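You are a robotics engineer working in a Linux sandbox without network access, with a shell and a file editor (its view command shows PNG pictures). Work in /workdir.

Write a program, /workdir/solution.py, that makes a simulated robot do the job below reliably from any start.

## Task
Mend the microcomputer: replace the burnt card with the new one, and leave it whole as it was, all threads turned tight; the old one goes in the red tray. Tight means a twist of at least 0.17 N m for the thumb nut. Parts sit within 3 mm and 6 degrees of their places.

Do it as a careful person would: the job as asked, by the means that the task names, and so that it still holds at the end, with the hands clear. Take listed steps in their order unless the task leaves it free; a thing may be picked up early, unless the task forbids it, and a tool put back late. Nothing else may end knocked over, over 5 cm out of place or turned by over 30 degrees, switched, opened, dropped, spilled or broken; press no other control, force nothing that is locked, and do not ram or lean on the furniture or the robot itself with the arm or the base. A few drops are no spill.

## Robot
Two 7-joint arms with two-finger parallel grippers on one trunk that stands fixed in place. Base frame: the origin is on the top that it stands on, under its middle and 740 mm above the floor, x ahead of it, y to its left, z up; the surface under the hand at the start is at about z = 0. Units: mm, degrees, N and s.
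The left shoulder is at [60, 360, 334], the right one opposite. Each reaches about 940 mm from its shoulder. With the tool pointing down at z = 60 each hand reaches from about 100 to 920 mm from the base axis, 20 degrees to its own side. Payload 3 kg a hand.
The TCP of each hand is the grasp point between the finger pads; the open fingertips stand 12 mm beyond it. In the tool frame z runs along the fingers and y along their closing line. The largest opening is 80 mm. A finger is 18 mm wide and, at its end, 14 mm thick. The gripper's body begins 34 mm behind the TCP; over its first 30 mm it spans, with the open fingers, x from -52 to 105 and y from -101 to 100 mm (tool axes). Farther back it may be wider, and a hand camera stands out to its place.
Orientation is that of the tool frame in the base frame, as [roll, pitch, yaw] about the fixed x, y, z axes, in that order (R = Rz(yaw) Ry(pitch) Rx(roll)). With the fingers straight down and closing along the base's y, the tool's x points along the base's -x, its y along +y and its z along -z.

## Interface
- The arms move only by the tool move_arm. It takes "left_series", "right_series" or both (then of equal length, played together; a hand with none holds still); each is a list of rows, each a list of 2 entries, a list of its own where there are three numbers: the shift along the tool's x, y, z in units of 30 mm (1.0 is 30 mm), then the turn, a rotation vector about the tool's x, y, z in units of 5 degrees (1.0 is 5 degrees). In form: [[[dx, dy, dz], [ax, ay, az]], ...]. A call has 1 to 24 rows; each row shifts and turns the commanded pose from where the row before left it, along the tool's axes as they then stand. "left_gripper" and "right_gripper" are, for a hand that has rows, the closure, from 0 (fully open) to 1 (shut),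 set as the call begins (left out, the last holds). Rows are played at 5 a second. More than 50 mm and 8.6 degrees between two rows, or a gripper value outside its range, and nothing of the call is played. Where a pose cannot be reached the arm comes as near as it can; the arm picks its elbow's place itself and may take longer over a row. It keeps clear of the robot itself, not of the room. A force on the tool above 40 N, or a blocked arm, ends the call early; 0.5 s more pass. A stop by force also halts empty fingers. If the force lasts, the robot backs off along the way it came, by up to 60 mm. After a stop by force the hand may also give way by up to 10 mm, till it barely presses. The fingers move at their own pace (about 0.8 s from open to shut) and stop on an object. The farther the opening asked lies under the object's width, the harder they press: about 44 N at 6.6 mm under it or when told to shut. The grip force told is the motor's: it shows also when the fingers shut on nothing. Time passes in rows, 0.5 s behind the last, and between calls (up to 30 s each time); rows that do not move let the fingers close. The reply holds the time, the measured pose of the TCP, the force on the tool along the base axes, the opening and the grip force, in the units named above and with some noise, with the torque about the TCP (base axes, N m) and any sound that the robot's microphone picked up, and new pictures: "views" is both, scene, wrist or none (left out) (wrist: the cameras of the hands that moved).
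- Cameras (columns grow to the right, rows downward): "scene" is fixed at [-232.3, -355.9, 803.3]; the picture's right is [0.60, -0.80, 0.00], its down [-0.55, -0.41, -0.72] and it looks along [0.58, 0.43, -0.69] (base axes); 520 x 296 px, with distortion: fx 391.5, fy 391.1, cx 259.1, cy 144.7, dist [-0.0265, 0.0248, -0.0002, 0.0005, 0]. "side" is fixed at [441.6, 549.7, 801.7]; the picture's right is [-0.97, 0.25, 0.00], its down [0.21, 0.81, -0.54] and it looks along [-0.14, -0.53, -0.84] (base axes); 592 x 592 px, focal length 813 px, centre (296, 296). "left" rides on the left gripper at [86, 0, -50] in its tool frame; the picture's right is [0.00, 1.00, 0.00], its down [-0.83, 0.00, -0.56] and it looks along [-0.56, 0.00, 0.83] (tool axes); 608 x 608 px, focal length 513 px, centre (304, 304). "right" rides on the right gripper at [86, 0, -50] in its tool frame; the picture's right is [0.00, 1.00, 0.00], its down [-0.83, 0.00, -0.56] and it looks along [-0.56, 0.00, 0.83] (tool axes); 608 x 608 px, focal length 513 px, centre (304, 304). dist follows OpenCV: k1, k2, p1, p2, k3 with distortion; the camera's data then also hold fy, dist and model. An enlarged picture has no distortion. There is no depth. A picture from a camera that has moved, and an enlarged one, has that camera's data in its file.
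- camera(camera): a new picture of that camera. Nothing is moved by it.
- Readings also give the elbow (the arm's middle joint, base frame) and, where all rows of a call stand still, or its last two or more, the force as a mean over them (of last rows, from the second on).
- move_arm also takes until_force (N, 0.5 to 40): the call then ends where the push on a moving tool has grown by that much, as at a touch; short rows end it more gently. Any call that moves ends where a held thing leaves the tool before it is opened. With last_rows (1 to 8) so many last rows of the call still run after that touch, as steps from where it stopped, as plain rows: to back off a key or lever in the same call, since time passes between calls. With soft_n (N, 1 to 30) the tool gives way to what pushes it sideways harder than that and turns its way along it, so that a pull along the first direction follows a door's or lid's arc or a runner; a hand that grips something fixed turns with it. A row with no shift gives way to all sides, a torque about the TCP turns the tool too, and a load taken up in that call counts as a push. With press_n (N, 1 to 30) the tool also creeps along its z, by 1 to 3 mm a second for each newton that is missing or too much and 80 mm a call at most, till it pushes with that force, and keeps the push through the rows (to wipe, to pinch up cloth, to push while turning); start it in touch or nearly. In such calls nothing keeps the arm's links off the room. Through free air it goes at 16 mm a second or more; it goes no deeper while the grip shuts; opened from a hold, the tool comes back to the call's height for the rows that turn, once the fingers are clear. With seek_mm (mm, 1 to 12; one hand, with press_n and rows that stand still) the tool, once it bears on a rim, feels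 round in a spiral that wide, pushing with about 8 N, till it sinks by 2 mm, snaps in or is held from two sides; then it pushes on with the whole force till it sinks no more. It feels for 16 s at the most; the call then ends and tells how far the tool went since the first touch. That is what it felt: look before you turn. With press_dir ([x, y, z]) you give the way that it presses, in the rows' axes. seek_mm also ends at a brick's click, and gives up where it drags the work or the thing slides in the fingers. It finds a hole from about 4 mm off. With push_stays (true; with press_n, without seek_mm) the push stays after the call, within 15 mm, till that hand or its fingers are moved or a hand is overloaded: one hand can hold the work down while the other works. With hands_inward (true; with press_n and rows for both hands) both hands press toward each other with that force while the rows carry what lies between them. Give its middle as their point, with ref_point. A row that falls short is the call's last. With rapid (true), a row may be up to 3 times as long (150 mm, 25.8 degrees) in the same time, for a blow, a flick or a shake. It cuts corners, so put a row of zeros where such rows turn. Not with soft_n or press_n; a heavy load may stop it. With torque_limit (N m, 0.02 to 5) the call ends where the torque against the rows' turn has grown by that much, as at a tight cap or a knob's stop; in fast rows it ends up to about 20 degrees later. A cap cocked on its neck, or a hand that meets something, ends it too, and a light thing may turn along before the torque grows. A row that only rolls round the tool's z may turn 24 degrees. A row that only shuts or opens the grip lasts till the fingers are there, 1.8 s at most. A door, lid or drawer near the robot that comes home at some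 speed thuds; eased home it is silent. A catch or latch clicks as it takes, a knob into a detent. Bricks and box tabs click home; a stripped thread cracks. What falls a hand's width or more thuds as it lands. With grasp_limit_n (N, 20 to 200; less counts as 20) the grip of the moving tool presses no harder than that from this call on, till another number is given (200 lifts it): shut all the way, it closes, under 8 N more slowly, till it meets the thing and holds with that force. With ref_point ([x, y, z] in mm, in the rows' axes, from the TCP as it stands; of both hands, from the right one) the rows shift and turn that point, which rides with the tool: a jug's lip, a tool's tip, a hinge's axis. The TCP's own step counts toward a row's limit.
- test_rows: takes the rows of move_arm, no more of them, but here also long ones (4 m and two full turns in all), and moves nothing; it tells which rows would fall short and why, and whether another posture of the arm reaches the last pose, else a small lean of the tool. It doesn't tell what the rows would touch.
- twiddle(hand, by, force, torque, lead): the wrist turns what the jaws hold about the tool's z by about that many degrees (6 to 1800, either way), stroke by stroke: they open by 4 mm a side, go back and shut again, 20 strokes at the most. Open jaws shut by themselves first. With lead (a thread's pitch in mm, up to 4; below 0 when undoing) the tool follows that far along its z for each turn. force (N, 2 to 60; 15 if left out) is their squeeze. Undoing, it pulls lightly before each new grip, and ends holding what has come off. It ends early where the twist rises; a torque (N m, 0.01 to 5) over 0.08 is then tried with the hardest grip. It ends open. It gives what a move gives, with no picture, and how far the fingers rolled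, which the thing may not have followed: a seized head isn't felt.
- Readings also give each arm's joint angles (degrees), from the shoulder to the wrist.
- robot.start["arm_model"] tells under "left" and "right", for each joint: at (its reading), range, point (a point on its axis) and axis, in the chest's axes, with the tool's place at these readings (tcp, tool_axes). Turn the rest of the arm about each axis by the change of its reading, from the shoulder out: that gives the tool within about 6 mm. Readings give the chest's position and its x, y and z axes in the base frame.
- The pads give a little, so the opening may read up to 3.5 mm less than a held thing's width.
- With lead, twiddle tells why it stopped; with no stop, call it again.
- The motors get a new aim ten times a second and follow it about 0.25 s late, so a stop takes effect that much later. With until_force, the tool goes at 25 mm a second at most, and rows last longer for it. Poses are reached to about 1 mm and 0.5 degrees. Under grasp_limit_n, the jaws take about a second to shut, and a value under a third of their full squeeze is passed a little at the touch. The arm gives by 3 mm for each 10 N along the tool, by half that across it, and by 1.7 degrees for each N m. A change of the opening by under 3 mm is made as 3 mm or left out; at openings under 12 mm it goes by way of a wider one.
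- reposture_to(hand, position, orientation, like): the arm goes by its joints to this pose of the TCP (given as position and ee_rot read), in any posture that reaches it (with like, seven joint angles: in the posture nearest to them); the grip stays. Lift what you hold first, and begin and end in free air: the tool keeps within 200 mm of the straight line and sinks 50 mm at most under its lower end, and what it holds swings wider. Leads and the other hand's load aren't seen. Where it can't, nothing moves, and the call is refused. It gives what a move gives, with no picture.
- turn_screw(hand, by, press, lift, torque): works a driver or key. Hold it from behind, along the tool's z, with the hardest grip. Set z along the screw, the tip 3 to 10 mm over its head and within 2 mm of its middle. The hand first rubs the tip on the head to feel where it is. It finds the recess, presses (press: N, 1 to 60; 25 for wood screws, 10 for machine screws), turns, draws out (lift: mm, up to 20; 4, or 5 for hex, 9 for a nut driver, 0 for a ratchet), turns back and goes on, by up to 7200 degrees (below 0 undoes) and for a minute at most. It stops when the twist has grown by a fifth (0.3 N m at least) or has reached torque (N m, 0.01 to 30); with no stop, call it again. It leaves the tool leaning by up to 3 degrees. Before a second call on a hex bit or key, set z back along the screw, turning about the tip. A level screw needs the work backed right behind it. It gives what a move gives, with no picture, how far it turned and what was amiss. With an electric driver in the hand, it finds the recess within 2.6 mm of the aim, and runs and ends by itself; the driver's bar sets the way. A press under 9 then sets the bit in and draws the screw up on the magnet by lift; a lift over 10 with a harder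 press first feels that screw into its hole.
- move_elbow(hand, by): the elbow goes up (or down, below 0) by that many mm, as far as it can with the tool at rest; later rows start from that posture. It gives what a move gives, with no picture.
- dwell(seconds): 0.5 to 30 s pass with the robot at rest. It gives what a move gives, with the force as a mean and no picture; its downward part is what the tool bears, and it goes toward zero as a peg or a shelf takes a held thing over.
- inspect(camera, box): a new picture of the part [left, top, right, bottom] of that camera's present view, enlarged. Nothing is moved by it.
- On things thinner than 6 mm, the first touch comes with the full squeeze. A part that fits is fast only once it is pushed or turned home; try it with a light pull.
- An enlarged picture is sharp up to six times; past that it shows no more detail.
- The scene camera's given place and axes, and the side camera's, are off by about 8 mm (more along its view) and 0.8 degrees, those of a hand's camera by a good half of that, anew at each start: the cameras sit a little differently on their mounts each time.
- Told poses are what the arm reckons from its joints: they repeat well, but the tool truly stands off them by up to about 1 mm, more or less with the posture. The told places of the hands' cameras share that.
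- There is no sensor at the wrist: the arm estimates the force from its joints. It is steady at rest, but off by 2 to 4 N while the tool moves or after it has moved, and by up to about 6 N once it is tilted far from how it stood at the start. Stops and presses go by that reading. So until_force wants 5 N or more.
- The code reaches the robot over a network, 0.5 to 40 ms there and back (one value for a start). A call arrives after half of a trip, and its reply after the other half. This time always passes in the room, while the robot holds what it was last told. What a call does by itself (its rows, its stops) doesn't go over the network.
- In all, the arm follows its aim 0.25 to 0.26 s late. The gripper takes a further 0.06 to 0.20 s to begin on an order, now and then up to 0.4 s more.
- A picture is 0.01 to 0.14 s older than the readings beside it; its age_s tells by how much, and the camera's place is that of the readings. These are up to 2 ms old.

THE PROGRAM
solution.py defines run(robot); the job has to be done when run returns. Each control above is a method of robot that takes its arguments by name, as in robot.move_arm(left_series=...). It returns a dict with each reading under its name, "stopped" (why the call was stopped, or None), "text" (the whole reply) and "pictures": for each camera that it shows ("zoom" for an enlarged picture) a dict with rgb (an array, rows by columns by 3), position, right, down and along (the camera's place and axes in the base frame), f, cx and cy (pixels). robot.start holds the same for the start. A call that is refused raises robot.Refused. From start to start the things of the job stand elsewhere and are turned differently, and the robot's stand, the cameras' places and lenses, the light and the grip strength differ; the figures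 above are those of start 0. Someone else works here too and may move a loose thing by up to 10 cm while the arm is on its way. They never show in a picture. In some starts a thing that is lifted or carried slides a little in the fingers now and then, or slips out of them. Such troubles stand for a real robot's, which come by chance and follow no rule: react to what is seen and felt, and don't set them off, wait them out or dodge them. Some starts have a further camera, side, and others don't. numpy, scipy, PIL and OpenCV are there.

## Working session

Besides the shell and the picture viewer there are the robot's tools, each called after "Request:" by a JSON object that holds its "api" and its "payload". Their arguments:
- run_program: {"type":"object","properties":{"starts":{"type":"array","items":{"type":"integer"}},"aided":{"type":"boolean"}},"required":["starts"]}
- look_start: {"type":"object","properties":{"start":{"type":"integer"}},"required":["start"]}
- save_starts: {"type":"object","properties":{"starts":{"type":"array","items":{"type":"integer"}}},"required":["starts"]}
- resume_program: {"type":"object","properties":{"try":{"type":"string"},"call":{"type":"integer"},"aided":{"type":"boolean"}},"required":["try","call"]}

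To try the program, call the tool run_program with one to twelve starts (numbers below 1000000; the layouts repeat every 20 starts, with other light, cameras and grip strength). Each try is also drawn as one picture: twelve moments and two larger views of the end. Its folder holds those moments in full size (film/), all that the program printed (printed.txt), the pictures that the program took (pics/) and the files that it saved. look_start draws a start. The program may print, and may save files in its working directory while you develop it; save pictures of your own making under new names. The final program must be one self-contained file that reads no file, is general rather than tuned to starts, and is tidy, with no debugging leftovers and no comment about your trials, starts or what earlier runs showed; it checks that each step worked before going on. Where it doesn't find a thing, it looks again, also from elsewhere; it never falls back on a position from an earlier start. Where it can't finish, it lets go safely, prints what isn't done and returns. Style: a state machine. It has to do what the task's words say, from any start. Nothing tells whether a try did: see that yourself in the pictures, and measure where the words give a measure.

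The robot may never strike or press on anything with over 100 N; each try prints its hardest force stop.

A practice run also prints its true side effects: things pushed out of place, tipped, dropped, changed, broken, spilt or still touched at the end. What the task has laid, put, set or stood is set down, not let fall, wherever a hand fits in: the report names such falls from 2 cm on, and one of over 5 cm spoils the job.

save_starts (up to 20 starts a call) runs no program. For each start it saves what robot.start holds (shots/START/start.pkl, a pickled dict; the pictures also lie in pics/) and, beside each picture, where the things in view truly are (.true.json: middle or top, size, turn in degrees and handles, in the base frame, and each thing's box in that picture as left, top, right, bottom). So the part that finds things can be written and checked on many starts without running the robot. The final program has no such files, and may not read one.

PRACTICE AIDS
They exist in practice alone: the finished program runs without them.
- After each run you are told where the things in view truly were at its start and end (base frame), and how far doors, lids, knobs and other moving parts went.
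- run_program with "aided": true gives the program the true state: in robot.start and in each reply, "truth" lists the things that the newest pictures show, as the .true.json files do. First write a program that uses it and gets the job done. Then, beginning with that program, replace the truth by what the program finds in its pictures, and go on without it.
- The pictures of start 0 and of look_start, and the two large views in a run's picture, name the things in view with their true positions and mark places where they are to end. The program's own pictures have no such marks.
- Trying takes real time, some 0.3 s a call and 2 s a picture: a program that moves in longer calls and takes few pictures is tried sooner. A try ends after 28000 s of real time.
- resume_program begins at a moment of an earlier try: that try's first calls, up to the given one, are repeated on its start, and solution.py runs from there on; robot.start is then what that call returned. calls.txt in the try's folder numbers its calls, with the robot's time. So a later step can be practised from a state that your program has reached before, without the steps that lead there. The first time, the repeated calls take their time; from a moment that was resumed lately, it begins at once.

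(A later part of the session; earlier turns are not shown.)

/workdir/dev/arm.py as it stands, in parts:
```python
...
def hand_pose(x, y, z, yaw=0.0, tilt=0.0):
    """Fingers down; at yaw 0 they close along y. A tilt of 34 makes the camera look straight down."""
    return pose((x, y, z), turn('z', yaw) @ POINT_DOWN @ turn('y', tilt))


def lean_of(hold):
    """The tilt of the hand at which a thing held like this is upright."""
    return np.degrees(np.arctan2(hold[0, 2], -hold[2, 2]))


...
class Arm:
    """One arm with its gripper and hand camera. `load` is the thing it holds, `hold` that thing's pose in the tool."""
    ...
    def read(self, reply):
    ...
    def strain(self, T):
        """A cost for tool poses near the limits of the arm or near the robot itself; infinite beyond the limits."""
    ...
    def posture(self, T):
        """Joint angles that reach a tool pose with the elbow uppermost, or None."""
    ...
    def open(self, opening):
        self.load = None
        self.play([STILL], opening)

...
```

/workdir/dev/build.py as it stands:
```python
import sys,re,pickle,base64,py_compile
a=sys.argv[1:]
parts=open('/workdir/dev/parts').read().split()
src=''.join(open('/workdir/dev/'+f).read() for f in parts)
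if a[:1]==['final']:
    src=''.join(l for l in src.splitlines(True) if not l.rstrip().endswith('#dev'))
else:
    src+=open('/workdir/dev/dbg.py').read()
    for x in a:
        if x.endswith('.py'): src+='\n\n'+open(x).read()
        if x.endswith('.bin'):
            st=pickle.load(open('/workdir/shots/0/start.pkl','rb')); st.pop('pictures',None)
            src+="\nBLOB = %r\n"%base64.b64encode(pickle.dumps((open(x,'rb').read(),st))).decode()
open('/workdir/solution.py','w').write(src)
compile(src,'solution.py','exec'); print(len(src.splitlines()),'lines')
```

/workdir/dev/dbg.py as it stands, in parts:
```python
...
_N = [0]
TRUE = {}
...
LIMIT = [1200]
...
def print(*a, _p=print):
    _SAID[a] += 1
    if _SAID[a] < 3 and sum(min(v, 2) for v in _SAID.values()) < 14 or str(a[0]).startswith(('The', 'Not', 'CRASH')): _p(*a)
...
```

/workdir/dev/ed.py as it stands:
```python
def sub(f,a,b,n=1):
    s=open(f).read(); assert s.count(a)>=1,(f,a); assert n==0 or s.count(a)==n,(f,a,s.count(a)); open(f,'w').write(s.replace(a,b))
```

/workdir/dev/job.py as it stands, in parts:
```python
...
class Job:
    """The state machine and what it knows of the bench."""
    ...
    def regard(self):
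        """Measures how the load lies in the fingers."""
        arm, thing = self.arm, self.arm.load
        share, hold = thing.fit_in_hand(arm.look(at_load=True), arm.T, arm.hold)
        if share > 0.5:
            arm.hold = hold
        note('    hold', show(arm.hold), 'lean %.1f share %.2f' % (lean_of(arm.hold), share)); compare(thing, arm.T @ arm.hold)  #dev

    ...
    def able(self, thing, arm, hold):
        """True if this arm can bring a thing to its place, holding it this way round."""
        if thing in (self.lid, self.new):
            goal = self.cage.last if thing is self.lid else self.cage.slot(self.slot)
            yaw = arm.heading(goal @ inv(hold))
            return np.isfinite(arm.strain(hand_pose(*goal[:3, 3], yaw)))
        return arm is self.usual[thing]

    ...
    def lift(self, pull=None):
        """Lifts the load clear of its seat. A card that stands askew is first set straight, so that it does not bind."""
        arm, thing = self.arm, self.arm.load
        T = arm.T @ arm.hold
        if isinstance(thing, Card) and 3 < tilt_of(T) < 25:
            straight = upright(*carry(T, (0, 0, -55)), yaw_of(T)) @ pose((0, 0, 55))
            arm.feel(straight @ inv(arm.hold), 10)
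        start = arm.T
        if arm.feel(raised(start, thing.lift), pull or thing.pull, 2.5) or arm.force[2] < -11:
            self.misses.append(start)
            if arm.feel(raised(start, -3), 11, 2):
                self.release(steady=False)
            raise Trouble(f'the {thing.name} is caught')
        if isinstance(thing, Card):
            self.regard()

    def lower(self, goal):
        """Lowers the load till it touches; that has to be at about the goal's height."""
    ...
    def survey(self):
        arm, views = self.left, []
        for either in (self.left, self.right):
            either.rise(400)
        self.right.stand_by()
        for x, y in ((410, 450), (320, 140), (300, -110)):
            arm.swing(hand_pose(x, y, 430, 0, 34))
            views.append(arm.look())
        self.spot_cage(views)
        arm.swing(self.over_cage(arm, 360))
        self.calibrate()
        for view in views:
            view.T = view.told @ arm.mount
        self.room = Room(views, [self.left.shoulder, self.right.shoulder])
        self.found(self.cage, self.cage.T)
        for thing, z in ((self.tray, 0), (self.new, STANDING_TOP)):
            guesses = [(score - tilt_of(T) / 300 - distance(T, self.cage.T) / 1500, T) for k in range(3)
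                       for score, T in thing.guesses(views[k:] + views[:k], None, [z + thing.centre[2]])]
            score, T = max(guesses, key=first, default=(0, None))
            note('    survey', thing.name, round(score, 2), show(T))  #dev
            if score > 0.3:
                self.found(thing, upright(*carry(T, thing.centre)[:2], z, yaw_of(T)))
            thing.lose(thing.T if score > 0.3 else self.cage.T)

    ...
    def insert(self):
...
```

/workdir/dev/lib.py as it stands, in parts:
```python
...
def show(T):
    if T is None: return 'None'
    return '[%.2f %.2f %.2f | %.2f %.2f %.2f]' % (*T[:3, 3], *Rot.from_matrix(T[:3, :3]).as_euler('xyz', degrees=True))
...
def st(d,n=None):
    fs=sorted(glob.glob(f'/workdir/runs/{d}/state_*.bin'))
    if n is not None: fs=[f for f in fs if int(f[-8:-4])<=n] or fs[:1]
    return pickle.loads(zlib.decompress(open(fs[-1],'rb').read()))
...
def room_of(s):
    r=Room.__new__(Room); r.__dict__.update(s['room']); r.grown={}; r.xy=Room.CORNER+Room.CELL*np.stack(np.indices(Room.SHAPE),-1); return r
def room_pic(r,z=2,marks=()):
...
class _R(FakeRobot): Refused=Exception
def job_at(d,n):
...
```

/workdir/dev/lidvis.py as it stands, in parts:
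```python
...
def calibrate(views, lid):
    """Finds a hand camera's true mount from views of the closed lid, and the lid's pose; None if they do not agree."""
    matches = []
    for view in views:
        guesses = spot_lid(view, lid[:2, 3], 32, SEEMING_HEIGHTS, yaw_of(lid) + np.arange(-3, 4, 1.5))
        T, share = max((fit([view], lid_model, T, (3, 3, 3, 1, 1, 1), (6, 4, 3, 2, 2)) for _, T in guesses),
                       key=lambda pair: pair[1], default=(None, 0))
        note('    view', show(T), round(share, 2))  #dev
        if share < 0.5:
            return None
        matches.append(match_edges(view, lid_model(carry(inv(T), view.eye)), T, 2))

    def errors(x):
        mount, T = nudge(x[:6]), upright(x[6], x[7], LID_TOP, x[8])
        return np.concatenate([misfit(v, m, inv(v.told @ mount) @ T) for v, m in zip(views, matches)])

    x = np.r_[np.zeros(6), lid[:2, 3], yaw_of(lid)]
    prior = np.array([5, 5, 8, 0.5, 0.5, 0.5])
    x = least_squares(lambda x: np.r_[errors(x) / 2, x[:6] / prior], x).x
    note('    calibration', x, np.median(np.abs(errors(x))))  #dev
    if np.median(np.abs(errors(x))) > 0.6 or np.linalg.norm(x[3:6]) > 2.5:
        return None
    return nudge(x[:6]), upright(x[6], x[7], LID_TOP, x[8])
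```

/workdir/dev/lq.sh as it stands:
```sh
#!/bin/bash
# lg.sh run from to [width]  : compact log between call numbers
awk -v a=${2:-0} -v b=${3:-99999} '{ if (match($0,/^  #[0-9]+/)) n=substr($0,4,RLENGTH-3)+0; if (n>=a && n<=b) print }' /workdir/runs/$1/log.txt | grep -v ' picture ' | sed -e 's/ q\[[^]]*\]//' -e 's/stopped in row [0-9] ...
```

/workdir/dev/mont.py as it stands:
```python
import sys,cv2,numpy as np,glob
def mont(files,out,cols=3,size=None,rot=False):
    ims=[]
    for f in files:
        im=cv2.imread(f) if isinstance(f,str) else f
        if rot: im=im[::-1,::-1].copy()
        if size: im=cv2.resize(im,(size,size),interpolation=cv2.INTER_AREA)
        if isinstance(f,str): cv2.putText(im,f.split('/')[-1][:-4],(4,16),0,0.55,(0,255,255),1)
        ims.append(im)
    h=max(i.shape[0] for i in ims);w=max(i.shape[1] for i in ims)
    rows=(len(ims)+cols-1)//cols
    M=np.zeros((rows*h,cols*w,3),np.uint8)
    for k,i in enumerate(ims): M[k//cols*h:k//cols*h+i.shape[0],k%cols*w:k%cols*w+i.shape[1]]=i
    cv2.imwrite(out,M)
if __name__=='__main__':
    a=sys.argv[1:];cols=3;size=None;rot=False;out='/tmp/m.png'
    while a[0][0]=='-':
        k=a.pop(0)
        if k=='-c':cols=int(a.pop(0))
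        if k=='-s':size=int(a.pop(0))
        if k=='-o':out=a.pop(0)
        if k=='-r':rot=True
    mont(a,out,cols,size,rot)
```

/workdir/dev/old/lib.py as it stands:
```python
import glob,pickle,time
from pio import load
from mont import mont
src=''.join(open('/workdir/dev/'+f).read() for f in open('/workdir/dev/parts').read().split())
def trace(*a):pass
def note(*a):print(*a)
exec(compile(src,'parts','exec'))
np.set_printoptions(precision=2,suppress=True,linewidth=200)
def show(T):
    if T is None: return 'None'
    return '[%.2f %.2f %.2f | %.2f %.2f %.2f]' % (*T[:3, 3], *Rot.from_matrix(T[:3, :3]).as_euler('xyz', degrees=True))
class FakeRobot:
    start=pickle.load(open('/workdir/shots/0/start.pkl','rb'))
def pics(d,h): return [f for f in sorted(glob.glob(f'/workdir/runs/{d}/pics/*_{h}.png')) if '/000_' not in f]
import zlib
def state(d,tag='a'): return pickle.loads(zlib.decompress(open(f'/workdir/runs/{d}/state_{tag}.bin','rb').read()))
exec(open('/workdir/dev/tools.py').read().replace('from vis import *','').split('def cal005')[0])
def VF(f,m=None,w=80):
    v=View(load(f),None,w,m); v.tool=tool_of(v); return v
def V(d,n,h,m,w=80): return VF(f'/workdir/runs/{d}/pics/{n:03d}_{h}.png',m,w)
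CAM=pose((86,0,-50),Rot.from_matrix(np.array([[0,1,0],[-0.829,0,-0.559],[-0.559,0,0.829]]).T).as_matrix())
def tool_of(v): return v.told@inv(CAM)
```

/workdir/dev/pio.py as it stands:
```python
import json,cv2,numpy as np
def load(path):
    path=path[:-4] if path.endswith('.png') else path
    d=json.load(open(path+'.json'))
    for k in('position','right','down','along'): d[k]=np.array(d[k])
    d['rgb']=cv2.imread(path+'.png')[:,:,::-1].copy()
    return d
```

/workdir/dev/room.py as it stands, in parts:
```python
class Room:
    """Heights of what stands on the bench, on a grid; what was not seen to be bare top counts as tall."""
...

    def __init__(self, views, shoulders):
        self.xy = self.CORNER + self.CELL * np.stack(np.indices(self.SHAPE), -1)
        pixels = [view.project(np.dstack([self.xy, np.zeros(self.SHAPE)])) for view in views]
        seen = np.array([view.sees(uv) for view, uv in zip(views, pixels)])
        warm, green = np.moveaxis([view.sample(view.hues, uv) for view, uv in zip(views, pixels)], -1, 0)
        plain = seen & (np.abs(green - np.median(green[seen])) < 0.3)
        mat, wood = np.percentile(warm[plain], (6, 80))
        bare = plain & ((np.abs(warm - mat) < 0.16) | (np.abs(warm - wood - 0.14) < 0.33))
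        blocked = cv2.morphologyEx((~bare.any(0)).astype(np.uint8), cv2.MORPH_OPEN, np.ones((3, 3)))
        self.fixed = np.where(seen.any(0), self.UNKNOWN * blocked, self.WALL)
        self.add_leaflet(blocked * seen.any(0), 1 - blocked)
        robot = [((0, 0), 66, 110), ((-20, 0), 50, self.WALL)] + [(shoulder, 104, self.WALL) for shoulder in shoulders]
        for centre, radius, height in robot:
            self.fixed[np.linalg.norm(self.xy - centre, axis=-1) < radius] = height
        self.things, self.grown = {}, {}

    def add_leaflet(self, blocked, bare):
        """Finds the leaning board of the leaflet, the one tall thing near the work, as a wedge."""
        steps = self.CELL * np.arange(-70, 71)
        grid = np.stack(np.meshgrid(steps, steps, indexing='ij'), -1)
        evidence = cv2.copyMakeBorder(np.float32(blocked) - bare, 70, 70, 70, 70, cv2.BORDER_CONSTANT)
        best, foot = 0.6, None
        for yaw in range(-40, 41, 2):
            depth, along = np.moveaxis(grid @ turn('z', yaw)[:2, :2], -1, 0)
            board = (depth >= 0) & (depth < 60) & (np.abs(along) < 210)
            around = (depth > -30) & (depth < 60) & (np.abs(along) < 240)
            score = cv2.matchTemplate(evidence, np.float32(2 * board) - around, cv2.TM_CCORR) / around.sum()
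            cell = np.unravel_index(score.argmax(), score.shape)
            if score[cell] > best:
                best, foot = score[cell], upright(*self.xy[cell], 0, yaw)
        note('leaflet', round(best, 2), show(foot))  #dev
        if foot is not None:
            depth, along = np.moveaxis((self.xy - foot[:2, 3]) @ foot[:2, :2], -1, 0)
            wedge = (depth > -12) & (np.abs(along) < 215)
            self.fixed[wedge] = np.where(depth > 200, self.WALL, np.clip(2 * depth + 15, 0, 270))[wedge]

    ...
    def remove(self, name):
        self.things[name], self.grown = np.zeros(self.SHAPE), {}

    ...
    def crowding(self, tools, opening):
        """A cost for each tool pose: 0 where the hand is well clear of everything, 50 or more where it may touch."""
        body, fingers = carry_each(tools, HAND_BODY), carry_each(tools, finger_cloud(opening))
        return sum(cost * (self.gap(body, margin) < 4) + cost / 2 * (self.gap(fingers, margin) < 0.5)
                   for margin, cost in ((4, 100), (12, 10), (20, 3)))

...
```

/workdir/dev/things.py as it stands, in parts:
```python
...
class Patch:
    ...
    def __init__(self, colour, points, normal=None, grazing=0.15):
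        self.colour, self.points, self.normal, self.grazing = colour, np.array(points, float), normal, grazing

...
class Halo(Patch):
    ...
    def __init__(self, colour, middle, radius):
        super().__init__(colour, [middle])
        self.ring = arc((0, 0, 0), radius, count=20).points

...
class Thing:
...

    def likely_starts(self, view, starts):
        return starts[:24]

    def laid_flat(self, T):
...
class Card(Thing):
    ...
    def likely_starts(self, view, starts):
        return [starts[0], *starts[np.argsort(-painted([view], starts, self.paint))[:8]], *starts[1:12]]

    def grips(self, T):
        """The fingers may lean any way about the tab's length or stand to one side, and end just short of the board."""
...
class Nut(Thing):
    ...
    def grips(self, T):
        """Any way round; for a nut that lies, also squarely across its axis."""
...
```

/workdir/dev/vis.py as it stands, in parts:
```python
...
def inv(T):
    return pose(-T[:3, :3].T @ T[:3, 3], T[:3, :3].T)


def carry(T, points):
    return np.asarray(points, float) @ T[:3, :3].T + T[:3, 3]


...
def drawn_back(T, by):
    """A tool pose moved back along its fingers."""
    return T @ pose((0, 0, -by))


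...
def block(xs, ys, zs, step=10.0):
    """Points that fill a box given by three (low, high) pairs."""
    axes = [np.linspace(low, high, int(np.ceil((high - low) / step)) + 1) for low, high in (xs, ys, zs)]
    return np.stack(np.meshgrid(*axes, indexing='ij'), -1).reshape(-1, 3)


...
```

```bash
cd /workdir/dev; ./lq.sh 023_start105 160 200 160 | head -40; ./lq.sh 023_start101 200 215 160 | head -30; ./py <<'EOF'
from lib import *
ims=[room_pic(room_of(st('023_start107',168)),2),room_pic(room_of(st('023_start101',194)),2)]
cv2.imwrite('/tmp/m.png',np.vstack(ims))
EOF
```

```text
#160 t286.9 L feel<lift<back_off p[435.6 339.8 49.1] y-90.0 F[-0.1, 0.3, -0.9] T-0.08 w13.3 
STATE put the lid aside call 160
spot [532 500 0 | 0 0 -45]
#161 t289.3 L travel<touch_bench<put_down p[532.9 500.1 48.2] y-45.1 F[0.3, 0.6, -0.6] T0.07 w13.3 
#162 t291.0 L feel<lower<touch_bench p[532.2 499.9 32.8] y-45.2 F[0.2, 0.6, 0.0] T0.09 w13.3 TOUCH
TROUBLE put the lid aside something was in the way of the lid
#163 t292.9 L feel<lift<back_off p[532.5 499.7 49.5] y-45.2 F[-0.9, 0.1, -0.9] T-0.04 w13.3 
STATE put the lid aside call 163
spot [452 372 0 | 0 0 -45]
#164 t295.2 L travel<touch_bench<put_down p[451.7 371.6 47.6] y-45.0 F[-0.3, 0.5, -1.2] T0.08 w13.3 
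#165 t296.7 L feel<lower<touch_bench p[452.1 372.6 32.8] y-44.9 F[-0.9, 0.3, 2.7] T0.06 w13.3 TOUCH
TROUBLE put the lid aside something was in the way of the lid
#166 t298.6 L feel<lift<back_off p[452.0 372.6 48.5] y-45.0 F[0.9, 1.2, -1.2] T-0.05 w13.3 
STATE put the lid aside call 166
spot [532 500 0 | 0 0 -45]
#167 t301.0 L travel<touch_bench<put_down p[532.6 500.3 47.7] y-45.0 F[-0.6, 0.8, -0.1] T0.18 w13.3 
#168 t302.6 L feel<lower<touch_bench p[531.8 500.2 32.4] y-45.0 F[0.1, 0.3, 1.2] T0.14 w13.3 TOUCH
TROUBLE put the lid aside something was in the way of the lid
#169 t304.5 L feel<lift<back_off p[531.3 500.1 48.4] y-45.0 F[0.6, 1.0, -0.1] T-0.06 w13.3 
STATE put the lid aside call 169
spot [452 372 0 | 0 0 -45]
#170 t306.7 L travel<touch_bench<put_down p[451.6 372.0 47.7] y-44.9 F[0.5, 0.3, -0.5] T0.05 w13.3 
#171 t308.2 L feel<lower<touch_bench p[451.9 371.8 32.1] y-44.9 F[-0.4, 0.7, 0.2] T0.21 w13.3 TOUCH
TROUBLE put the lid aside something was in the way of the lid
#172 t310.1 L feel<lift<back_off p[452.7 371.7 48.0] y-45.0 F[-0.6, 1.6, -2.0] T-0.16 w13.3 
STATE put the lid aside call 172
spot [532 500 0 | 0 0 -45]
#173 t312.5 L travel<touch_bench<put_down p[531.5 500.0 48.3] y-44.9 F[0.6, 1.0, 0.0] T0.02 w13.3 
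#174 t314.3 L feel<lower<touch_bench p[532.6 500.2 32.0] y-44.9 F[1.4, 0.8, 0.8] T0.07 w13.3 TOUCH
TROUBLE put the lid aside something was in the way of the lid
#175 t316.2 L feel<lift<back_off p[532.3 500.4 47.6] y-45.0 F[0.0, 1.5, -1.3] T-0.22 w13.3 
STATE put the lid aside call 175
spot [452 372 0 | 0 0 -45]
#176 t318.5 L travel<touch_bench<put_down p[452.0 372.0 48.0] y-44.9 F[0.7, 0.6, -1.3] T0.0 w13.3 
#177 t320.1 L feel<lower<touch_bench p[452.0 371.3 31.8] y-45.0 F[-0.7, 0.6, 3.5] T0.0 w13.3 TOUCH
TROUBLE put the lid aside something was in the way of the lid
#178 t322.1 L feel<lift<back_off p[452.1 371.3 47.6] y-45.0 F[0.0, 0.2, -1.0] T-0.13 w13.3 
STATE put the lid aside call 178
spot [532 500 0 | 0 0 -45]
#179 t324.3 L travel<touch_bench<put_down p[533.0 500.1 47.7] y-45.0 F[0.4, 0.1, -0.7] T0.04 w13.3 
#200 t376.0 R travel<views_of<locate p[182.1 37.2 247.4] y120.2 F[-1.5, -0.2, 2.8] T-0.04 w79.7 
#202 t378.6 R travel<views_of<locate p[177.5 37.1 246.9] y39.7 F[-0.5, -0.1, 1.0] T-0.04 w79.7 
examine new card [180.07  40.04  97.  ] 0.64 [138.17 35.07 61.19 | 113.09 -58.27 -58.68]
#204 t384.6 R travel<views_of<places_to_examine p[248.0 157.4 264.7] y60.3 F[-0.8, -4.6, 2.3] T-0.1 w79.7 
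#206 t387.4 R travel<views_of<places_to_examine p[190.3 -24.6 289.5] y99.8 F[0.1, 0.0, 1.6] T-0.07 w79.7 
#208 t391.4 R travel<views_of<locate p[112.1 146.9 208.4] y120.2 F[-0.3, -1.2, 2.6] T-0.03 w79.7 
routes [1081.  292. 1288. 1468. 1424. 1168. 1029.  277.  276.  283. 1322. 1545. 1523. 1199. 1131.  283.  281.]
#210 t396.8 R travel<views_of<locate p[209.8 122.8 196.2] y-2.6 F[-3.1, -0.9, 4.7] T-0.04 w79.7 
#211 t398.4 R travel<views_of<locate p[177.6 152.9 182.8] y-20.1 F[-1.9, -1.6, 5.4] T-0.11 w79.7 
examine new card [ 90.35 184.59  65.21] 1.14 [88.37 185.17 76.14 | 0.41 -0.16 -6.26]
AT new card [ 88.4 185.2  41.1] yaw -6.3 tilt 0.0
TROUBLE put the new card in its slot there is no way to take the new card
STATE put the new card in its slot call 212
TROUBLE put the new card in its slot there is no way to take the new card
STATE put the new card in its slot call 212
TROUBLE put the new card in its slot there is no way to take the new card
STATE put the new card in its slot call 212
TROUBLE put the new card in its slot there is no way to take the new card
STATE put the new card in its slot call 212
TROUBLE put the new card in its slot there is no way to take the new card
STATE put the new card in its slot call 212
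TROUBLE put the new card in its slot there is no way to take the new card
STATE put the new card in its slot call 212
TROUBLE put the new card in its slot there is no way to take the new card
STATE put the new card in its slot call 212
TROUBLE put the new card in its slot there is no way to take the new card
STATE put the new card in its slot call 212
TROUBLE put the new card in its slot there is no way to take the new card
STATE put the new card in its slot call 212
TROUBLE put the new card in its slot there is no way to take the new card
```

View /tmp/m.png

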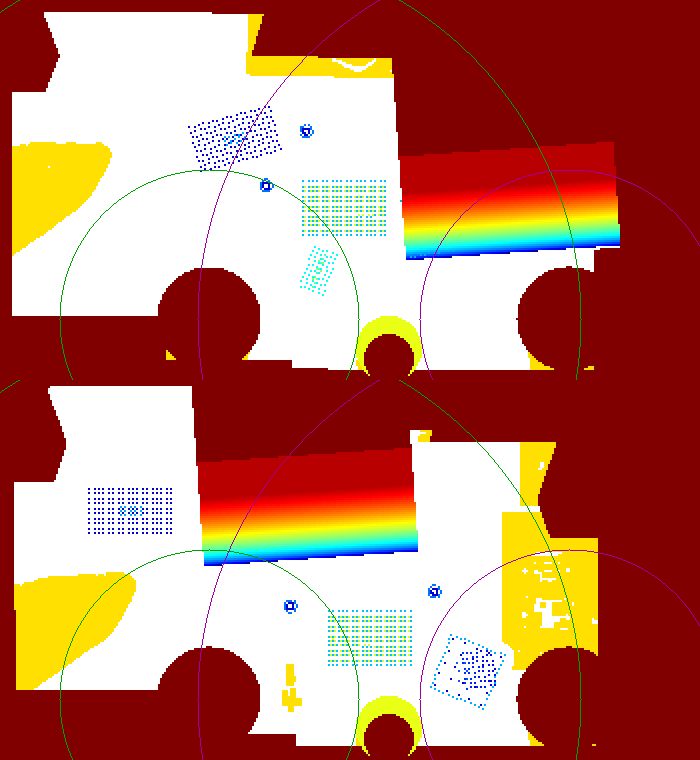

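View /workdir/runs/023_start105/film.png

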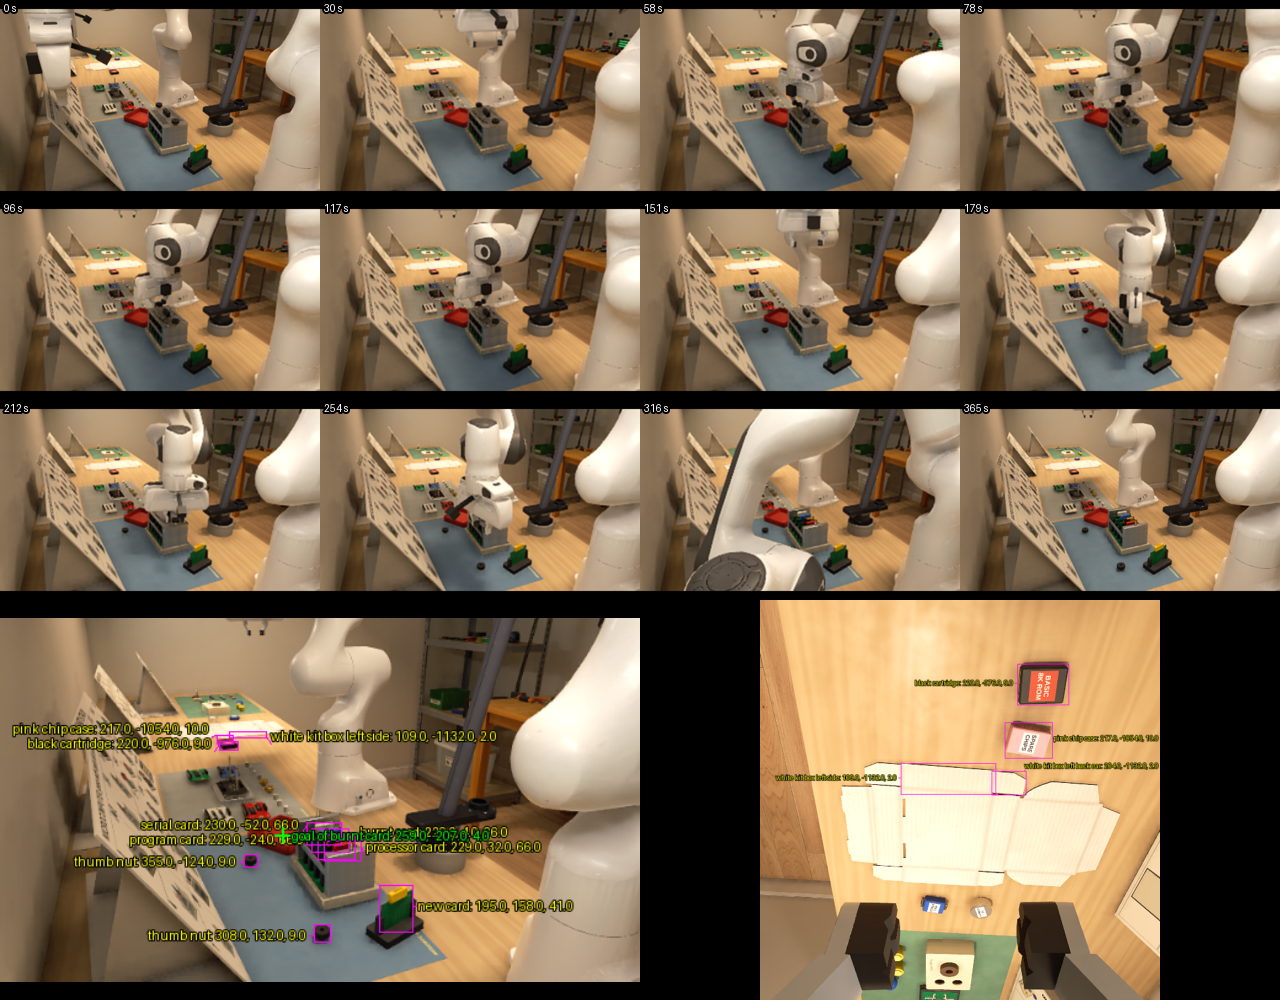

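```bash
cd /workdir/dev; grep -H "^leaflet" ../runs/0{17,18,19,20,21,22,23}_start*/log.txt | sed -e 's/.*runs.//' -e 's/.log.txt:leaflet//' -e 's/\.00//g' | awk '{split($1,a,"_start"); print a[2]%20, $0}' | sort -n | awk '{printf "%s %s %s %s %s;  ", $2,$3,$4,$5,$NF; if (NR%4==0) print ""}'; echo; grep -E "grip (left|right)" ../runs/022_start81/log.txt | sed -n 1,8p; grep -E "grip (left|right)|hold \[" ../runs/0*_start{1,21,41,61}/log.txt | grep -E "\[(8|9)[0-9]\." ; cat > t10.py <<'EOF'
from lib import *
job=job_at('023_start101',212); c=job.new; print(show(c.T))
tools=np.reshape(c.grips(c.T),(-1,4,4)); job.room.remove(c.name)
cr=np.maximum(*(job.room.crowding(drawn_back(tools, back), c.opening) for back in (0, 25)))
for T,k in zip(tools,cr):
    h=inv(T)@c.T
    if abs(carry(inv(h),(0,0,c.depth))[1])<1 and abs(lean_of(h))<41:
        w=T[:3,3]-207*T[:3,2]
        print(show(T),'lean %.0f'%lean_of(h),k,job.right.strain(T).round(),job.left.strain(T).round(),'other %.0f'%np.linalg.norm(w[:2]-(60,360)),job.able(c,job.right,h))
EOF
./py < t10.py
```

```text
019_start80 0.82 [416 132 -14];  023_start100 0.82 [416 128 -12];  017_start61 0.79 [348 156 4];  022_start81 0.82 [348 156 4];  
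023_start101 0.78 [348 156 4];  017_start42 0.71 [520 56 -10];  018_start62 0.78 [524 56 -10];  019_start82 0.8 [524 56 -10];  
023_start102 0.79 [524 60 -10];  018_start63 0.84 [472 4 6];  022_start83 0.84 [476 4 6];  023_start103 0.88 [476 4 6];  
018_start64 0.85 [432 140 -16];  022_start84 0.8 [432 144 -16];  023_start104 0.91 [432 140 -16];  018_start65 0.86 [448 -4 4];  
022_start85 0.84 [448 -8 4];  023_start105 0.85 [448 -8 4];  018_start66 0.84 [508 -32 -12];  022_start86 0.78 [508 -36 -12];  
023_start106 0.82 [508 -32 -12];  017_start47 0.78 [540 76 -2];  019_start87 0.79 [540 72 -2];  023_start107 0.68 [200 -248 4];  
018_start68 0.88 [400 -16 -14];  022_start88 0.85 [400 -20 -14];  023_start108 0.87 [400 -16 -14];  017_start49 0.87 [328 16 -4];  
019_start89 0.73 [328 16 -4];  023_start109 0.89 [328 16 -4];  018_start70 0.84 [432 112 4];  022_start90 0.9 [432 108 4];  
023_start110 0.86 [432 112 4];  018_start71 0.83 [456 12 -12];  019_start71 0.85 [456 12 -12];  023_start111 0.83 [452 8 -12];  
018_start72 0.84 [408 40 -16];  022_start92 0.85 [408 48 -16];  019_start73 0.72 [488 112 20];  022_start93 0.74 [484 116 18];  
019_start74 0.8 [452 -72 12];  022_start94 0.8 [448 -72 12];  017_start55 0.76 [324 -56 18];  019_start75 0.75 [328 -56 18];  
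022_start95 0.81 [328 -60 18];  017_start56 0.86 [456 144 -18];  018_start56 0.87 [484 156 -18];  019_start76 0.84 [484 160 -18];  
022_start96 0.92 [484 156 -18];  019_start77 0.89 [456 80 -4];  019_start78 0.8 [420 180 4];  019_start79 0.89 [420 96 -6];  

    grip left 1.8 tight 0 [275.72 -91.67 18.65 | 180.00 0.00 180.00]
    grip right 8.8 tight 0 [227.94 197.28 17.91 | 180.00 0.00 30.00]
    grip left 0.4 tight 0 [181.09 40.12 120.00 | 180.00 0.00 90.62]
    grip left 0.4 tight 0 [181.09 40.12 120.00 | 180.00 0.00 90.62]
    grip left 1.1 tight 0 [436.28 501.56 17.64 | 180.00 0.00 89.62]
../runs/017_start61/log.txt:    grip right 26.5 [88.66 183.40 78.14 | -180.00 10.00 -95.48]
[88.37 185.17 76.14 | 0.00 0.00 -6.26]
[87.64 178.52 78.64 | -180.00 40.00 -96.26] lean -40 113.0 41.0 inf other 314 True
[87.72 179.24 78.43 | -180.00 35.00 -96.26] lean -35 113.0 37.0 inf other 299 True
[87.81 180.00 78.26 | -180.00 30.00 -96.26] lean -30 113.0 33.0 inf other 283 True
[87.89 180.80 78.56 | -180.00 25.00 -96.26] lean -25 113.0 24.0 inf other 267 True
[87.98 181.63 78.77 | -180.00 20.00 -96.26] lean -20 113.0 17.0 inf other 250 True
[88.08 182.49 78.61 | -180.00 15.00 -96.26] lean -15 113.0 11.0 inf other 232 True
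[88.18 183.37 78.69 | -180.00 10.00 -96.26] lean -10 113.0 12.0 inf other 214 True
[88.27 184.26 78.67 | -180.00 5.00 -96.26] lean -5 113.0 inf inf other 195 True
[88.37 185.17 78.54 | -180.00 0.00 -96.26] lean -0 113.0 inf inf other 177 True
[88.47 186.07 78.67 | 180.00 -5.00 -96.26] lean 5 113.0 inf inf other 159 True
[88.57 186.96 78.69 | -180.00 -10.00 -96.26] lean 10 113.0 inf inf other 141 True
[88.67 187.84 78.61 | -180.00 -15.00 -96.26] lean 15 113.0 inf inf other 124 True
[88.76 188.70 78.77 | -180.00 -20.00 -96.26] lean 20 113.0 inf inf other 107 True
[88.85 189.53 78.56 | -180.00 -25.00 -96.26] lean 25 113.0 inf inf other 92 True
[88.94 190.33 78.26 | -180.00 -30.00 -96.26] lean 30 113.0 inf inf other 78 True
[89.02 191.09 78.43 | -180.00 -35.00 -96.26] lean 35 113.0 inf inf other 66 True
[89.10 191.81 78.64 | -180.00 -40.00 -96.26] lean 40 113.0 inf inf other 56 True
[89.10 191.81 78.64 | 180.00 40.00 83.74] lean -40 113.0 inf inf other 56 False
[89.02 191.09 78.43 | 180.00 35.00 83.74] lean -35 113.0 inf inf other 66 False
[88.94 190.33 78.26 | 180.00 30.00 83.74] lean -30 113.0 inf inf other 78 False
[88.85 189.53 78.56 | 180.00 25.00 83.74] lean -25 113.0 inf inf other 92 False
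[88.76 188.70 78.77 | -180.00 20.00 83.74] lean -20 113.0 inf inf other 107 False
[88.67 187.84 78.61 | 180.00 15.00 83.74] lean -15 113.0 inf inf other 124 False
[88.57 186.96 78.69 | 180.00 10.00 83.74] lean -10 113.0 inf inf other 141 False
[88.47 186.07 78.67 | 180.00 5.00 83.74] lean -5 113.0 inf inf other 159 False
[88.37 185.17 78.54 | 180.00 0.00 83.74] lean -0 113.0 inf inf other 177 False
[88.27 184.26 78.67 | 180.00 -5.00 83.74] lean 5 113.0 inf inf other 195 False
[88.18 183.37 78.69 | 180.00 -10.00 83.74] lean 10 113.0 19.0 inf other 214 False
[88.08 182.49 78.61 | 180.00 -15.00 83.74] lean 15 113.0 18.0 inf other 232 False
[87.98 181.63 78.77 | 180.00 -20.00 83.74] lean 20 113.0 24.0 inf other 250 False
[87.89 180.80 78.56 | 180.00 -25.00 83.74] lean 25 113.0 31.0 inf other 267 False
[87.81 180.00 78.26 | 180.00 -30.00 83.74] lean 30 113.0 40.0 30.0 other 283 False
[87.72 179.24 78.43 | 180.00 -35.00 83.74] lean 35 113.0 44.0 26.0 other 299 False
[87.64 178.52 78.64 | 180.00 -40.00 83.74] lean 40 113.0 48.0 23.0 other 314 Falsegrep: ../runs/0*_start1/log.txt: No such file or directory
```

```bash
cd /workdir/dev; grep -n -B14 -A16 "TROUBLE" ../runs/023_start109/log.txt | sed -e 's/ q\[[^]]*\]//' | cut -c1-170 | grep -v "in hand"; echo =====; grep -n -B12 -A22 "TROUBLE" ../runs/023_start110/log.txt | sed -e 's/ q\[[^]]*\]//' | cut -c1-200 | grep -v -E "in hand|picture|AT "; echo ====; grep -n -B8 -A26 "TROUBLE" ../runs/023_start111/log.txt | grep -E "view|calib|TROUBLE"
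```

```text
367-    hold [0.03 -0.46 2.49 | -179.23 0.67 -90.14] lean 0.8 share 0.78
368-    AT new card [179.5  55.  116.2] yaw -0.1 tilt 0.3
369-  #215 picture {'camera': 'right'}
370-    refit cage [179.73 40.53 105.00 | 0.00 0.00 -0.36] share 0.96 [0.71]
371-    AT cage [179.7  40.5  58. ] yaw -0.4 tilt 0.0
372-  #216 t390.6 R go<settle<insert p[180.2 54.3 149.8] y89.3 F[-2.5, -1.4, -1.5] T0.02 w35.0 
373-  #217 t391.3 R go<settle<insert p[179.2 55.0 147.6] y89.7 F[-2.9, -1.2, -2.6] T-0.05 w35.0 
374-  #218 t392.1 R go<settle<insert p[179.6 53.7 144.3] y89.7 F[-3.0, -1.4, -2.5] T-0.01 w35.0 
375-  #219 t396.7 R feel<insert p[179.3 55.5 108.7] y89.2 F[-1.5, 0.8, -0.7] T-0.03 w35.0 stopped in row 21 (right hand): the force on the tool changed by as much as was 
376:TROUBLE put the new card in its slot the new card does not go into its slot
377-  #220 t400.8 R feel<lift<back_off p[179.4 55.9 153.8] y89.2 F[-2.2, 0.2, -1.3] T-0.11 w35.0 
378-  #221 picture {'camera': 'right'}
=====
368-    refit cage [277.87 90.05 105.00 | 0.00 0.00 -0.82] share 0.49 [0.85]
369-    refit cage [278.00 91.74 105.00 | 0.00 0.00 -0.72] share 0.96 [0.83]
370-    refit cage [278.00 91.74 105.00 | 0.00 0.00 -0.72] share 0.96 [0.83]
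371-    refit cage [278.00 91.74 105.00 | 0.00 0.00 -0.72] share 0.96 [0.83]
372-    refit cage [278.00 91.74 105.00 | 0.00 0.00 -0.72] share 0.96 [0.83]
373-    refit cage [278.00 91.74 105.00 | 0.00 0.00 -0.72] share 0.96 [0.83]
374-    refit cage [277.97 91.74 105.00 | 0.00 0.00 -0.68] share 0.95 [0.83]
375-    refit cage [280.22 89.64 105.00 | 0.00 0.00 -11.09] share 0.47 [0.75]
376-    refit cage [274.69 89.55 105.00 | 0.00 0.00 14.85] share 0.51 [0.66]
378-    seated False [0.04 -0.42 0.52 | -0.00 -0.01 -0.00] 1.0
380:TROUBLE press the new card home the new card has not snapped in
381-  #230 t409.0 R feel<back_off p[278.8 91.1 209.5] y89.6 F[-1.6, 0.1, -0.8] T-0.17 w50.0 
382-STATE press the new card home call 230
383-  #231 t409.9 R travel<see_cage<seat p[278.3 91.9 165.2] y89.2 F[0.7, 0.6, 0.8] T0.05 w50.0 
385-    refit cage [277.85 91.05 105.00 | 0.00 0.00 -0.59] share 0.93 [0.83]
386-    refit cage [277.86 91.05 105.00 | 0.00 0.00 -0.59] share 0.93 [0.83]
387-    refit cage [277.86 91.05 105.00 | 0.00 0.00 -0.59] share 0.93 [0.83]
388-    refit cage [277.86 91.05 105.00 | 0.00 0.00 -0.59] share 0.93 [0.83]
389-    refit cage [277.85 91.05 105.00 | 0.00 0.00 -0.59] share 0.93 [0.83]
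390-    refit cage [277.85 91.05 105.00 | 0.00 0.00 -0.59] share 0.93 [0.83]
391-    refit cage [277.86 91.05 105.00 | 0.00 0.00 -0.59] share 0.93 [0.83]
392-    refit cage [277.28 90.53 105.00 | 0.00 0.00 1.63] share 0.47 [0.81]
393-    refit cage [274.34 88.91 105.00 | 0.00 0.00 15.05] share 0.52 [0.64]
394-    refit cage [281.09 88.57 105.00 | 0.00 0.00 -15.45] share 0.41 [0.68]
397-  #233 t411.8 R go<grasp_in_slot<seat p[278.0 105.0 148.1] y89.3 F[-0.3, 1.4, 0.1] T-0.12 w50.0 
398-  #234 t412.8 R go<grasp<grasp_in_slot p[277.7 105.0 137.9] y89.3 F[1.0, 0.5, 1.1] T0.25 w50.0 
399-  #235 t414.5 R feel<grasp<grasp_in_slot p[278.2 105.0 109.6] y89.8 F[-0.2, 0.7, 0.7] T0.05 w50.0 
400-  #236 t416.0 R feel<grasp<grasp_in_slot p[278.1 104.7 102.8] y89.3 F[1.1, 0.8, -0.1] T0.2 w50.0 
401-  #237 t417.7 R shut<grasp<grasp_in_slot p[278.1 104.8 102.8] y89.3 F[1.3, 0.9, 0.0] T0.2 w35.0 
402-  #238 t420.2 R seat p[278.1 105.1 101.8] y89.3 F[-4.0, -10.5, 29.2] T0.26 w35.0 
====
20-  #17 t42.4 L roll_to<calibrate<survey p[278.3 -10.4 220.7] y-181.2 F[1.0, -0.3, -0.5] T0.01 w80.0 q[64, -10, -5, 148, -1, 41, -120] head pan, tilt: [2.6, 65.4]
22-  #19 t43.8 L roll_to<calibrate<survey p[278.3 -10.2 220.2] y-89.5 F[0.7, -0.2, -1.2] T-0.04 w80.0 q[54, -10, 4, 148, 1, 41, -31] head pan, tilt: [2.6, 65.4]
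24-    view [279.55 -10.55 111.48 | -0.49 0.17 -0.14] 1.0
25-    view [280.17 -10.38 112.31 | 0.30 -0.25 0.12] 1.0
26-    view [278.92 -9.71 111.65 | 0.14 0.39 0.12] 1.0
27-    calibration [ -0.41  -3.95   5.88  -0.16   0.18   0.23 279.36 -10.4   -0.01] 0.6231021215546839
28:TROUBLE survey the bench the lid is not seen clearly
40-  #31 t78.1 L go<calibrate<survey p[282.9 -12.3 299.5] y-90.1 F[0.7, -2.0, 1.3] T0.26 w80.0 q[57, -17, 1, 142, 0, 55, -31] head pan, tilt: [2.6, 65.4]
42-  #33 t84.0 L go<calibrate<survey p[277.9 -8.9 220.3] y-89.6 F[0.1, -2.8, 1.3] T0.26 w80.0 q[56, -10, 2, 148, 0, 41, -30] head pan, tilt: [2.6, 65.4]
43-  #34 t85.3 L roll_to<calibrate<survey p[278.9 -8.8 221.1] y0.6 F[-0.1, -0.1, 0.5] T0.14 w80.0 q[46, -10, 13, 148, 3, 41, 57] head pan, tilt: [2.6, 65.4]
45-  #36 t87.5 L roll_to<calibrate<survey p[277.9 -9.4 220.3] y-180.4 F[0.1, -1.4, 0.5] T0.18 w80.0 q[64, -10, -5, 148, -1, 41, -119] head pan, tilt: [2.6, 65.4]
47-  #38 t88.8 L roll_to<calibrate<survey p[278.3 -9.0 220.1] y-89.0 F[0.5, 0.9, -0.5] T0.08 w80.0 q[54, -10, 4, 148, 1, 41, -30] head pan, tilt: [2.6, 65.4]
49-    view [279.74 -10.38 111.88 | -0.50 0.15 0.20] 1.0
50-    view [279.79 -9.79 111.27 | 0.35 -0.21 0.30] 1.0
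51-    view [279.37 -10.14 111.59 | 0.13 0.43 -0.10] 1.0
52-    calibration [ -0.95  -4.15   5.38  -0.14   0.39   0.22 279.84 -10.11   0.13] 0.2859333275905055
```

```bash
cd /workdir/dev; grep -h "    calibration" ../runs/0{17,18,19,20,21,22,23}_start*/log.txt | awk '{print $NF}' | sort -n | awk '{a[NR]=$1} END{print NR, a[int(NR*0.5)], a[int(NR*0.9)], a[NR-3], a[NR-2], a[NR-1], a[NR]}'; ./py <<'EOF'
from ed import sub
sub('room.py','''    def __init__(self, views, shoulders):''','''    def __init__(self, views, shoulders, work):''')
sub('room.py','''self.add_leaflet(blocked * seen.any(0), 1 - blocked)''','''self.add_leaflet(blocked * seen.any(0), 1 - blocked, work)''')
sub('room.py','''    def add_leaflet(self, blocked, bare):
        """Finds the leaning board of the leaflet, the one tall thing near the work, as a wedge."""
''','''    def add_leaflet(self, blocked, bare, work):
        """Finds the leaflet, a tall board that leans back behind the work, as a wedge."""
        behind = (self.xy[..., 0] > work[0] + 80) & (np.abs(self.xy[..., 1] - work[1]) < 260)
''')
sub('room.py','''cv2.TM_CCORR) / around.sum()
''','''cv2.TM_CCORR) / around.sum() * behind
''')
sub('job.py','''Room(views, [self.left.shoulder, self.right.shoulder])''','''Room(views, [self.left.shoulder, self.right.shoulder], self.cage.T[:2, 3])''')
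sub('job.py','''((410, 450), (320, 140), (300, -110)):''','''((410, 450), (470, 60), (270, 160), (270, -110)):''')
sub('job.py','''self.cage.T) / 1500, T) for k in range(3)
''','''self.cage.T) / 1500, T) for k in range(len(views))
''')
sub('job.py','''        if isinstance(thing, Card):
            self.regard()

    def lower''','''        self.regard()

    def lower''')
sub('things.py','''    def likely_starts(self, view, starts):
        return starts[:24]
''','''    def likely_starts(self, view, starts):
        return starts[:24]
''')
EOF
cat > t10.py <<'EOF'
from lib import *
job=Job(_R()) if False else None
import lib
a=Arm(FakeRobot,'left')
for x,y in ((410, 450), (470, 60), (270, 160), (270, -110)):
    T=hand_pose(x,y,430,0,34); print(x,y,a.strain(T),a.posture(T))
slides = np.insert(block((-6, 6), (-6, 9), (-48, 48), 3), [1, 2, 3], 0, axis=1)
slides = slides[np.argsort(np.linalg.norm(slides * (1, 1, 1, 1, 0.5, 1), axis=1))]
print(slides[:24,[0,2,4]].T)
EOF
./py < t10.py; grep -h -B8 "hold .*" ../runs/0{17,18,19,20,21,22,23}_start*/log.txt | grep -A1 "hold \[" | grep -v "^--" | head -0; python - <<'EOF'
import glob,re
for f in sorted(glob.glob('/workdir/runs/0[12]?_start*/log.txt')):
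    L=open(f).read().split('\n')
    for i,l in enumerate(L):
        m=re.match(r'\s+hold (\[.*\]) lean (\S+) share (\S+)',l)
        if m and i+1<len(L) and re.search(r'(TRUE|AT) (lid|\w+ nut)',L[i+1]):
            if abs(float(m.group(2)))>3 or float(m.group(3))<0.8: print(f.split('/')[-2],l.strip(),L[i+1].strip()[:90])
EOF
```

```text
93 0.24171143884184898 0.3926404723514034 0.4735113431510012 0.5207927753201635 0.5981192136548161 0.6231021215546839
410 450 0.5097195703681255 [-10.54 -13.17   0.   116.8   -6.24 109.8  -10.89]
470 60 1.3531091440781153 [ 28.9   10.02   0.    90.13  16.67 109.6   30.34]
270 160 1.4764866123865488 [ 30.43 -30.14  -0.   132.95  17.19 106.63  31.02]
270 -110 1.8485723442879285 [ 54.83   2.59   0.   101.63  27.37  96.22  52.85]
[[ 0.  0.  0.  0.  0.  0.  3. -3.  0. -3.  3.  0. -3.  0.  0.  3.  0.  3. -3.  0. -3. -3.  3.  3.]
 [ 0.  0.  0.  0.  3.  0.  0.  0. -3.  0.  0.  3.  0.  3. -3.  0. -3.  0.  0.  3.  3.  0.  0.  3.]
 [ 0.  3. -3.  6.  0. -6.  0.  0.  0. -3. -3. -3.  3.  3. -3.  3.  3. -6.  6. -6.  0. -6.  6.  0.]]
```

```bash
cd /workdir/dev; ./py <<'EOF'
from ed import sub
sub('lidvis.py','np.median(np.abs(errors(x))) > 0.6','np.median(np.abs(errors(x))) > 0.9')
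EOF
cat h_short.py; cat > h_n.py <<'EOF'
def hook(job):
    LIMIT[0] = _N[0] + 22
EOF
python build.py ../runs/023_start105/state_0160.bin h_n.py
```

```text
def hook(job):
    LIMIT[0] = _N[0] + 90
    r = job.room; rr = np.linalg.norm(r.xy, axis=-1); r.fixed[(rr >= 66) & (r.fixed == 110) & (rr < 91)] = 0
    job.misses = []
    s = list(job.states)
    for k in s[s.index('put the new card in its slot' if job.new.T is not None or job.cage.filled == Cage.SLOTS or _N[0] < 225 else 'put the lid on'):]: del job.states[k]
2081 lines
```

Request:
{"api": "resume_program", "payload": {"try": "023_start105", "call": 160, "aided": true}}

```text
start 105: the program ran to its end; ended at 324 s after 22 calls; force stops 0; side effects: cage lid is still touched; picture: runs/024_start105/film.png
truly, at the start (base frame, mm): cage lid middle [230.0, -10.0, 115.0], turned -90.0 degrees; processor card middle [230.0, 32.0, 66.0], turned -90.0 degrees; new card middle [195.0, 158.0, 41.0], turned -74.0 degrees; serial card middle [230.0, -52.0, 66.0], turned -90.0 degrees; thumb nut middle [230.0, 62.0, 114.0], turned -90.0 degrees; thumb nut middle [230.0, -82.0, 114.0], turned -90.0 degrees; burnt card middle [230.0, 4.0, 66.0], turned -90.0 degrees; red tray top [259.0, -207.0, 4.0], turned 124.0 degrees; leaflet middle [544.0, 1.0, 133.0], turned -86.0 degrees; leaflet middle [590.0, -520.0, 133.0], turned -90.0 degrees; white rig board middle [373.0, -360.0, 11.0], turned -88.0 degrees; red rig board middle [283.0, -360.0, 11.0], turned -93.0 degrees; red tray middle [259.0, -207.0, 13.0], turned -56.0 degrees
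truly, at the end (base frame, mm): cage lid middle [452.0, 372.0, 13.0], turned -45.0 degrees; processor card middle [229.0, 32.0, 66.0], turned -90.0 degrees; new card middle [195.0, 158.0, 41.0], turned -74.0 degrees; thumb nut middle [308.0, 132.0, 9.0], turned -69.0 degrees; thumb nut middle [355.0, -124.0, 9.0], turned -28.0 degrees; red tray top [259.0, -207.0, 4.0], turned 124.0 degrees; card stand middle [195.0, 158.0, 22.0], turned -74.0 degrees; teal t-shirt middle [255.0, 690.0, 24.0], its own corners (two of the hem, then the upper outer ends) [[270.0, 681.0, 28.0], [63.0, 724.0, 2.0], [185.0, 792.0, 1.0], [265.0, 788.0, 69.0]], the middle of its top edge [187.0, 843.0, 24.0], 21% lying open; leaflet middle [544.0, 1.0, 133.0], turned -86.0 degrees; black cartridge middle [220.0, -976.0, 9.0], turned -84.0 degrees; pink chip case middle [217.0, -1054.0, 10.0], turned -95.0 degrees; white kit box left side middle [109.0, -1132.0, 2.0], turned to 0.0 degrees (shut 90.0, open 0.0); card cage middle [229.0, -10.0, 58.0], turned -90.0 degrees; white kit box left back ear middle [204.0, -1132.0, 2.0], turned to 0.0 degrees (shut 90.0, open 0.0)
truly, parts that move: white kit box left side turns from 90 (shut) to 0 (open) degrees: 0 at the start, 0 to 0 on the way, 0 at the end; white kit box left front ear turns from 90 (shut) to 0 (open) degrees: -0 at the start, -0 to -0 on the way, -0 at the end; white kit box left back ear turns from 90 (shut) to 0 (open) degrees: 0 at the start, 0 to 0 on the way, 0 at the end
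put the lid aside: something was in the way of the lid
put the lid aside: something was in the way of the lid
CRASH RuntimeError('call limit')
```

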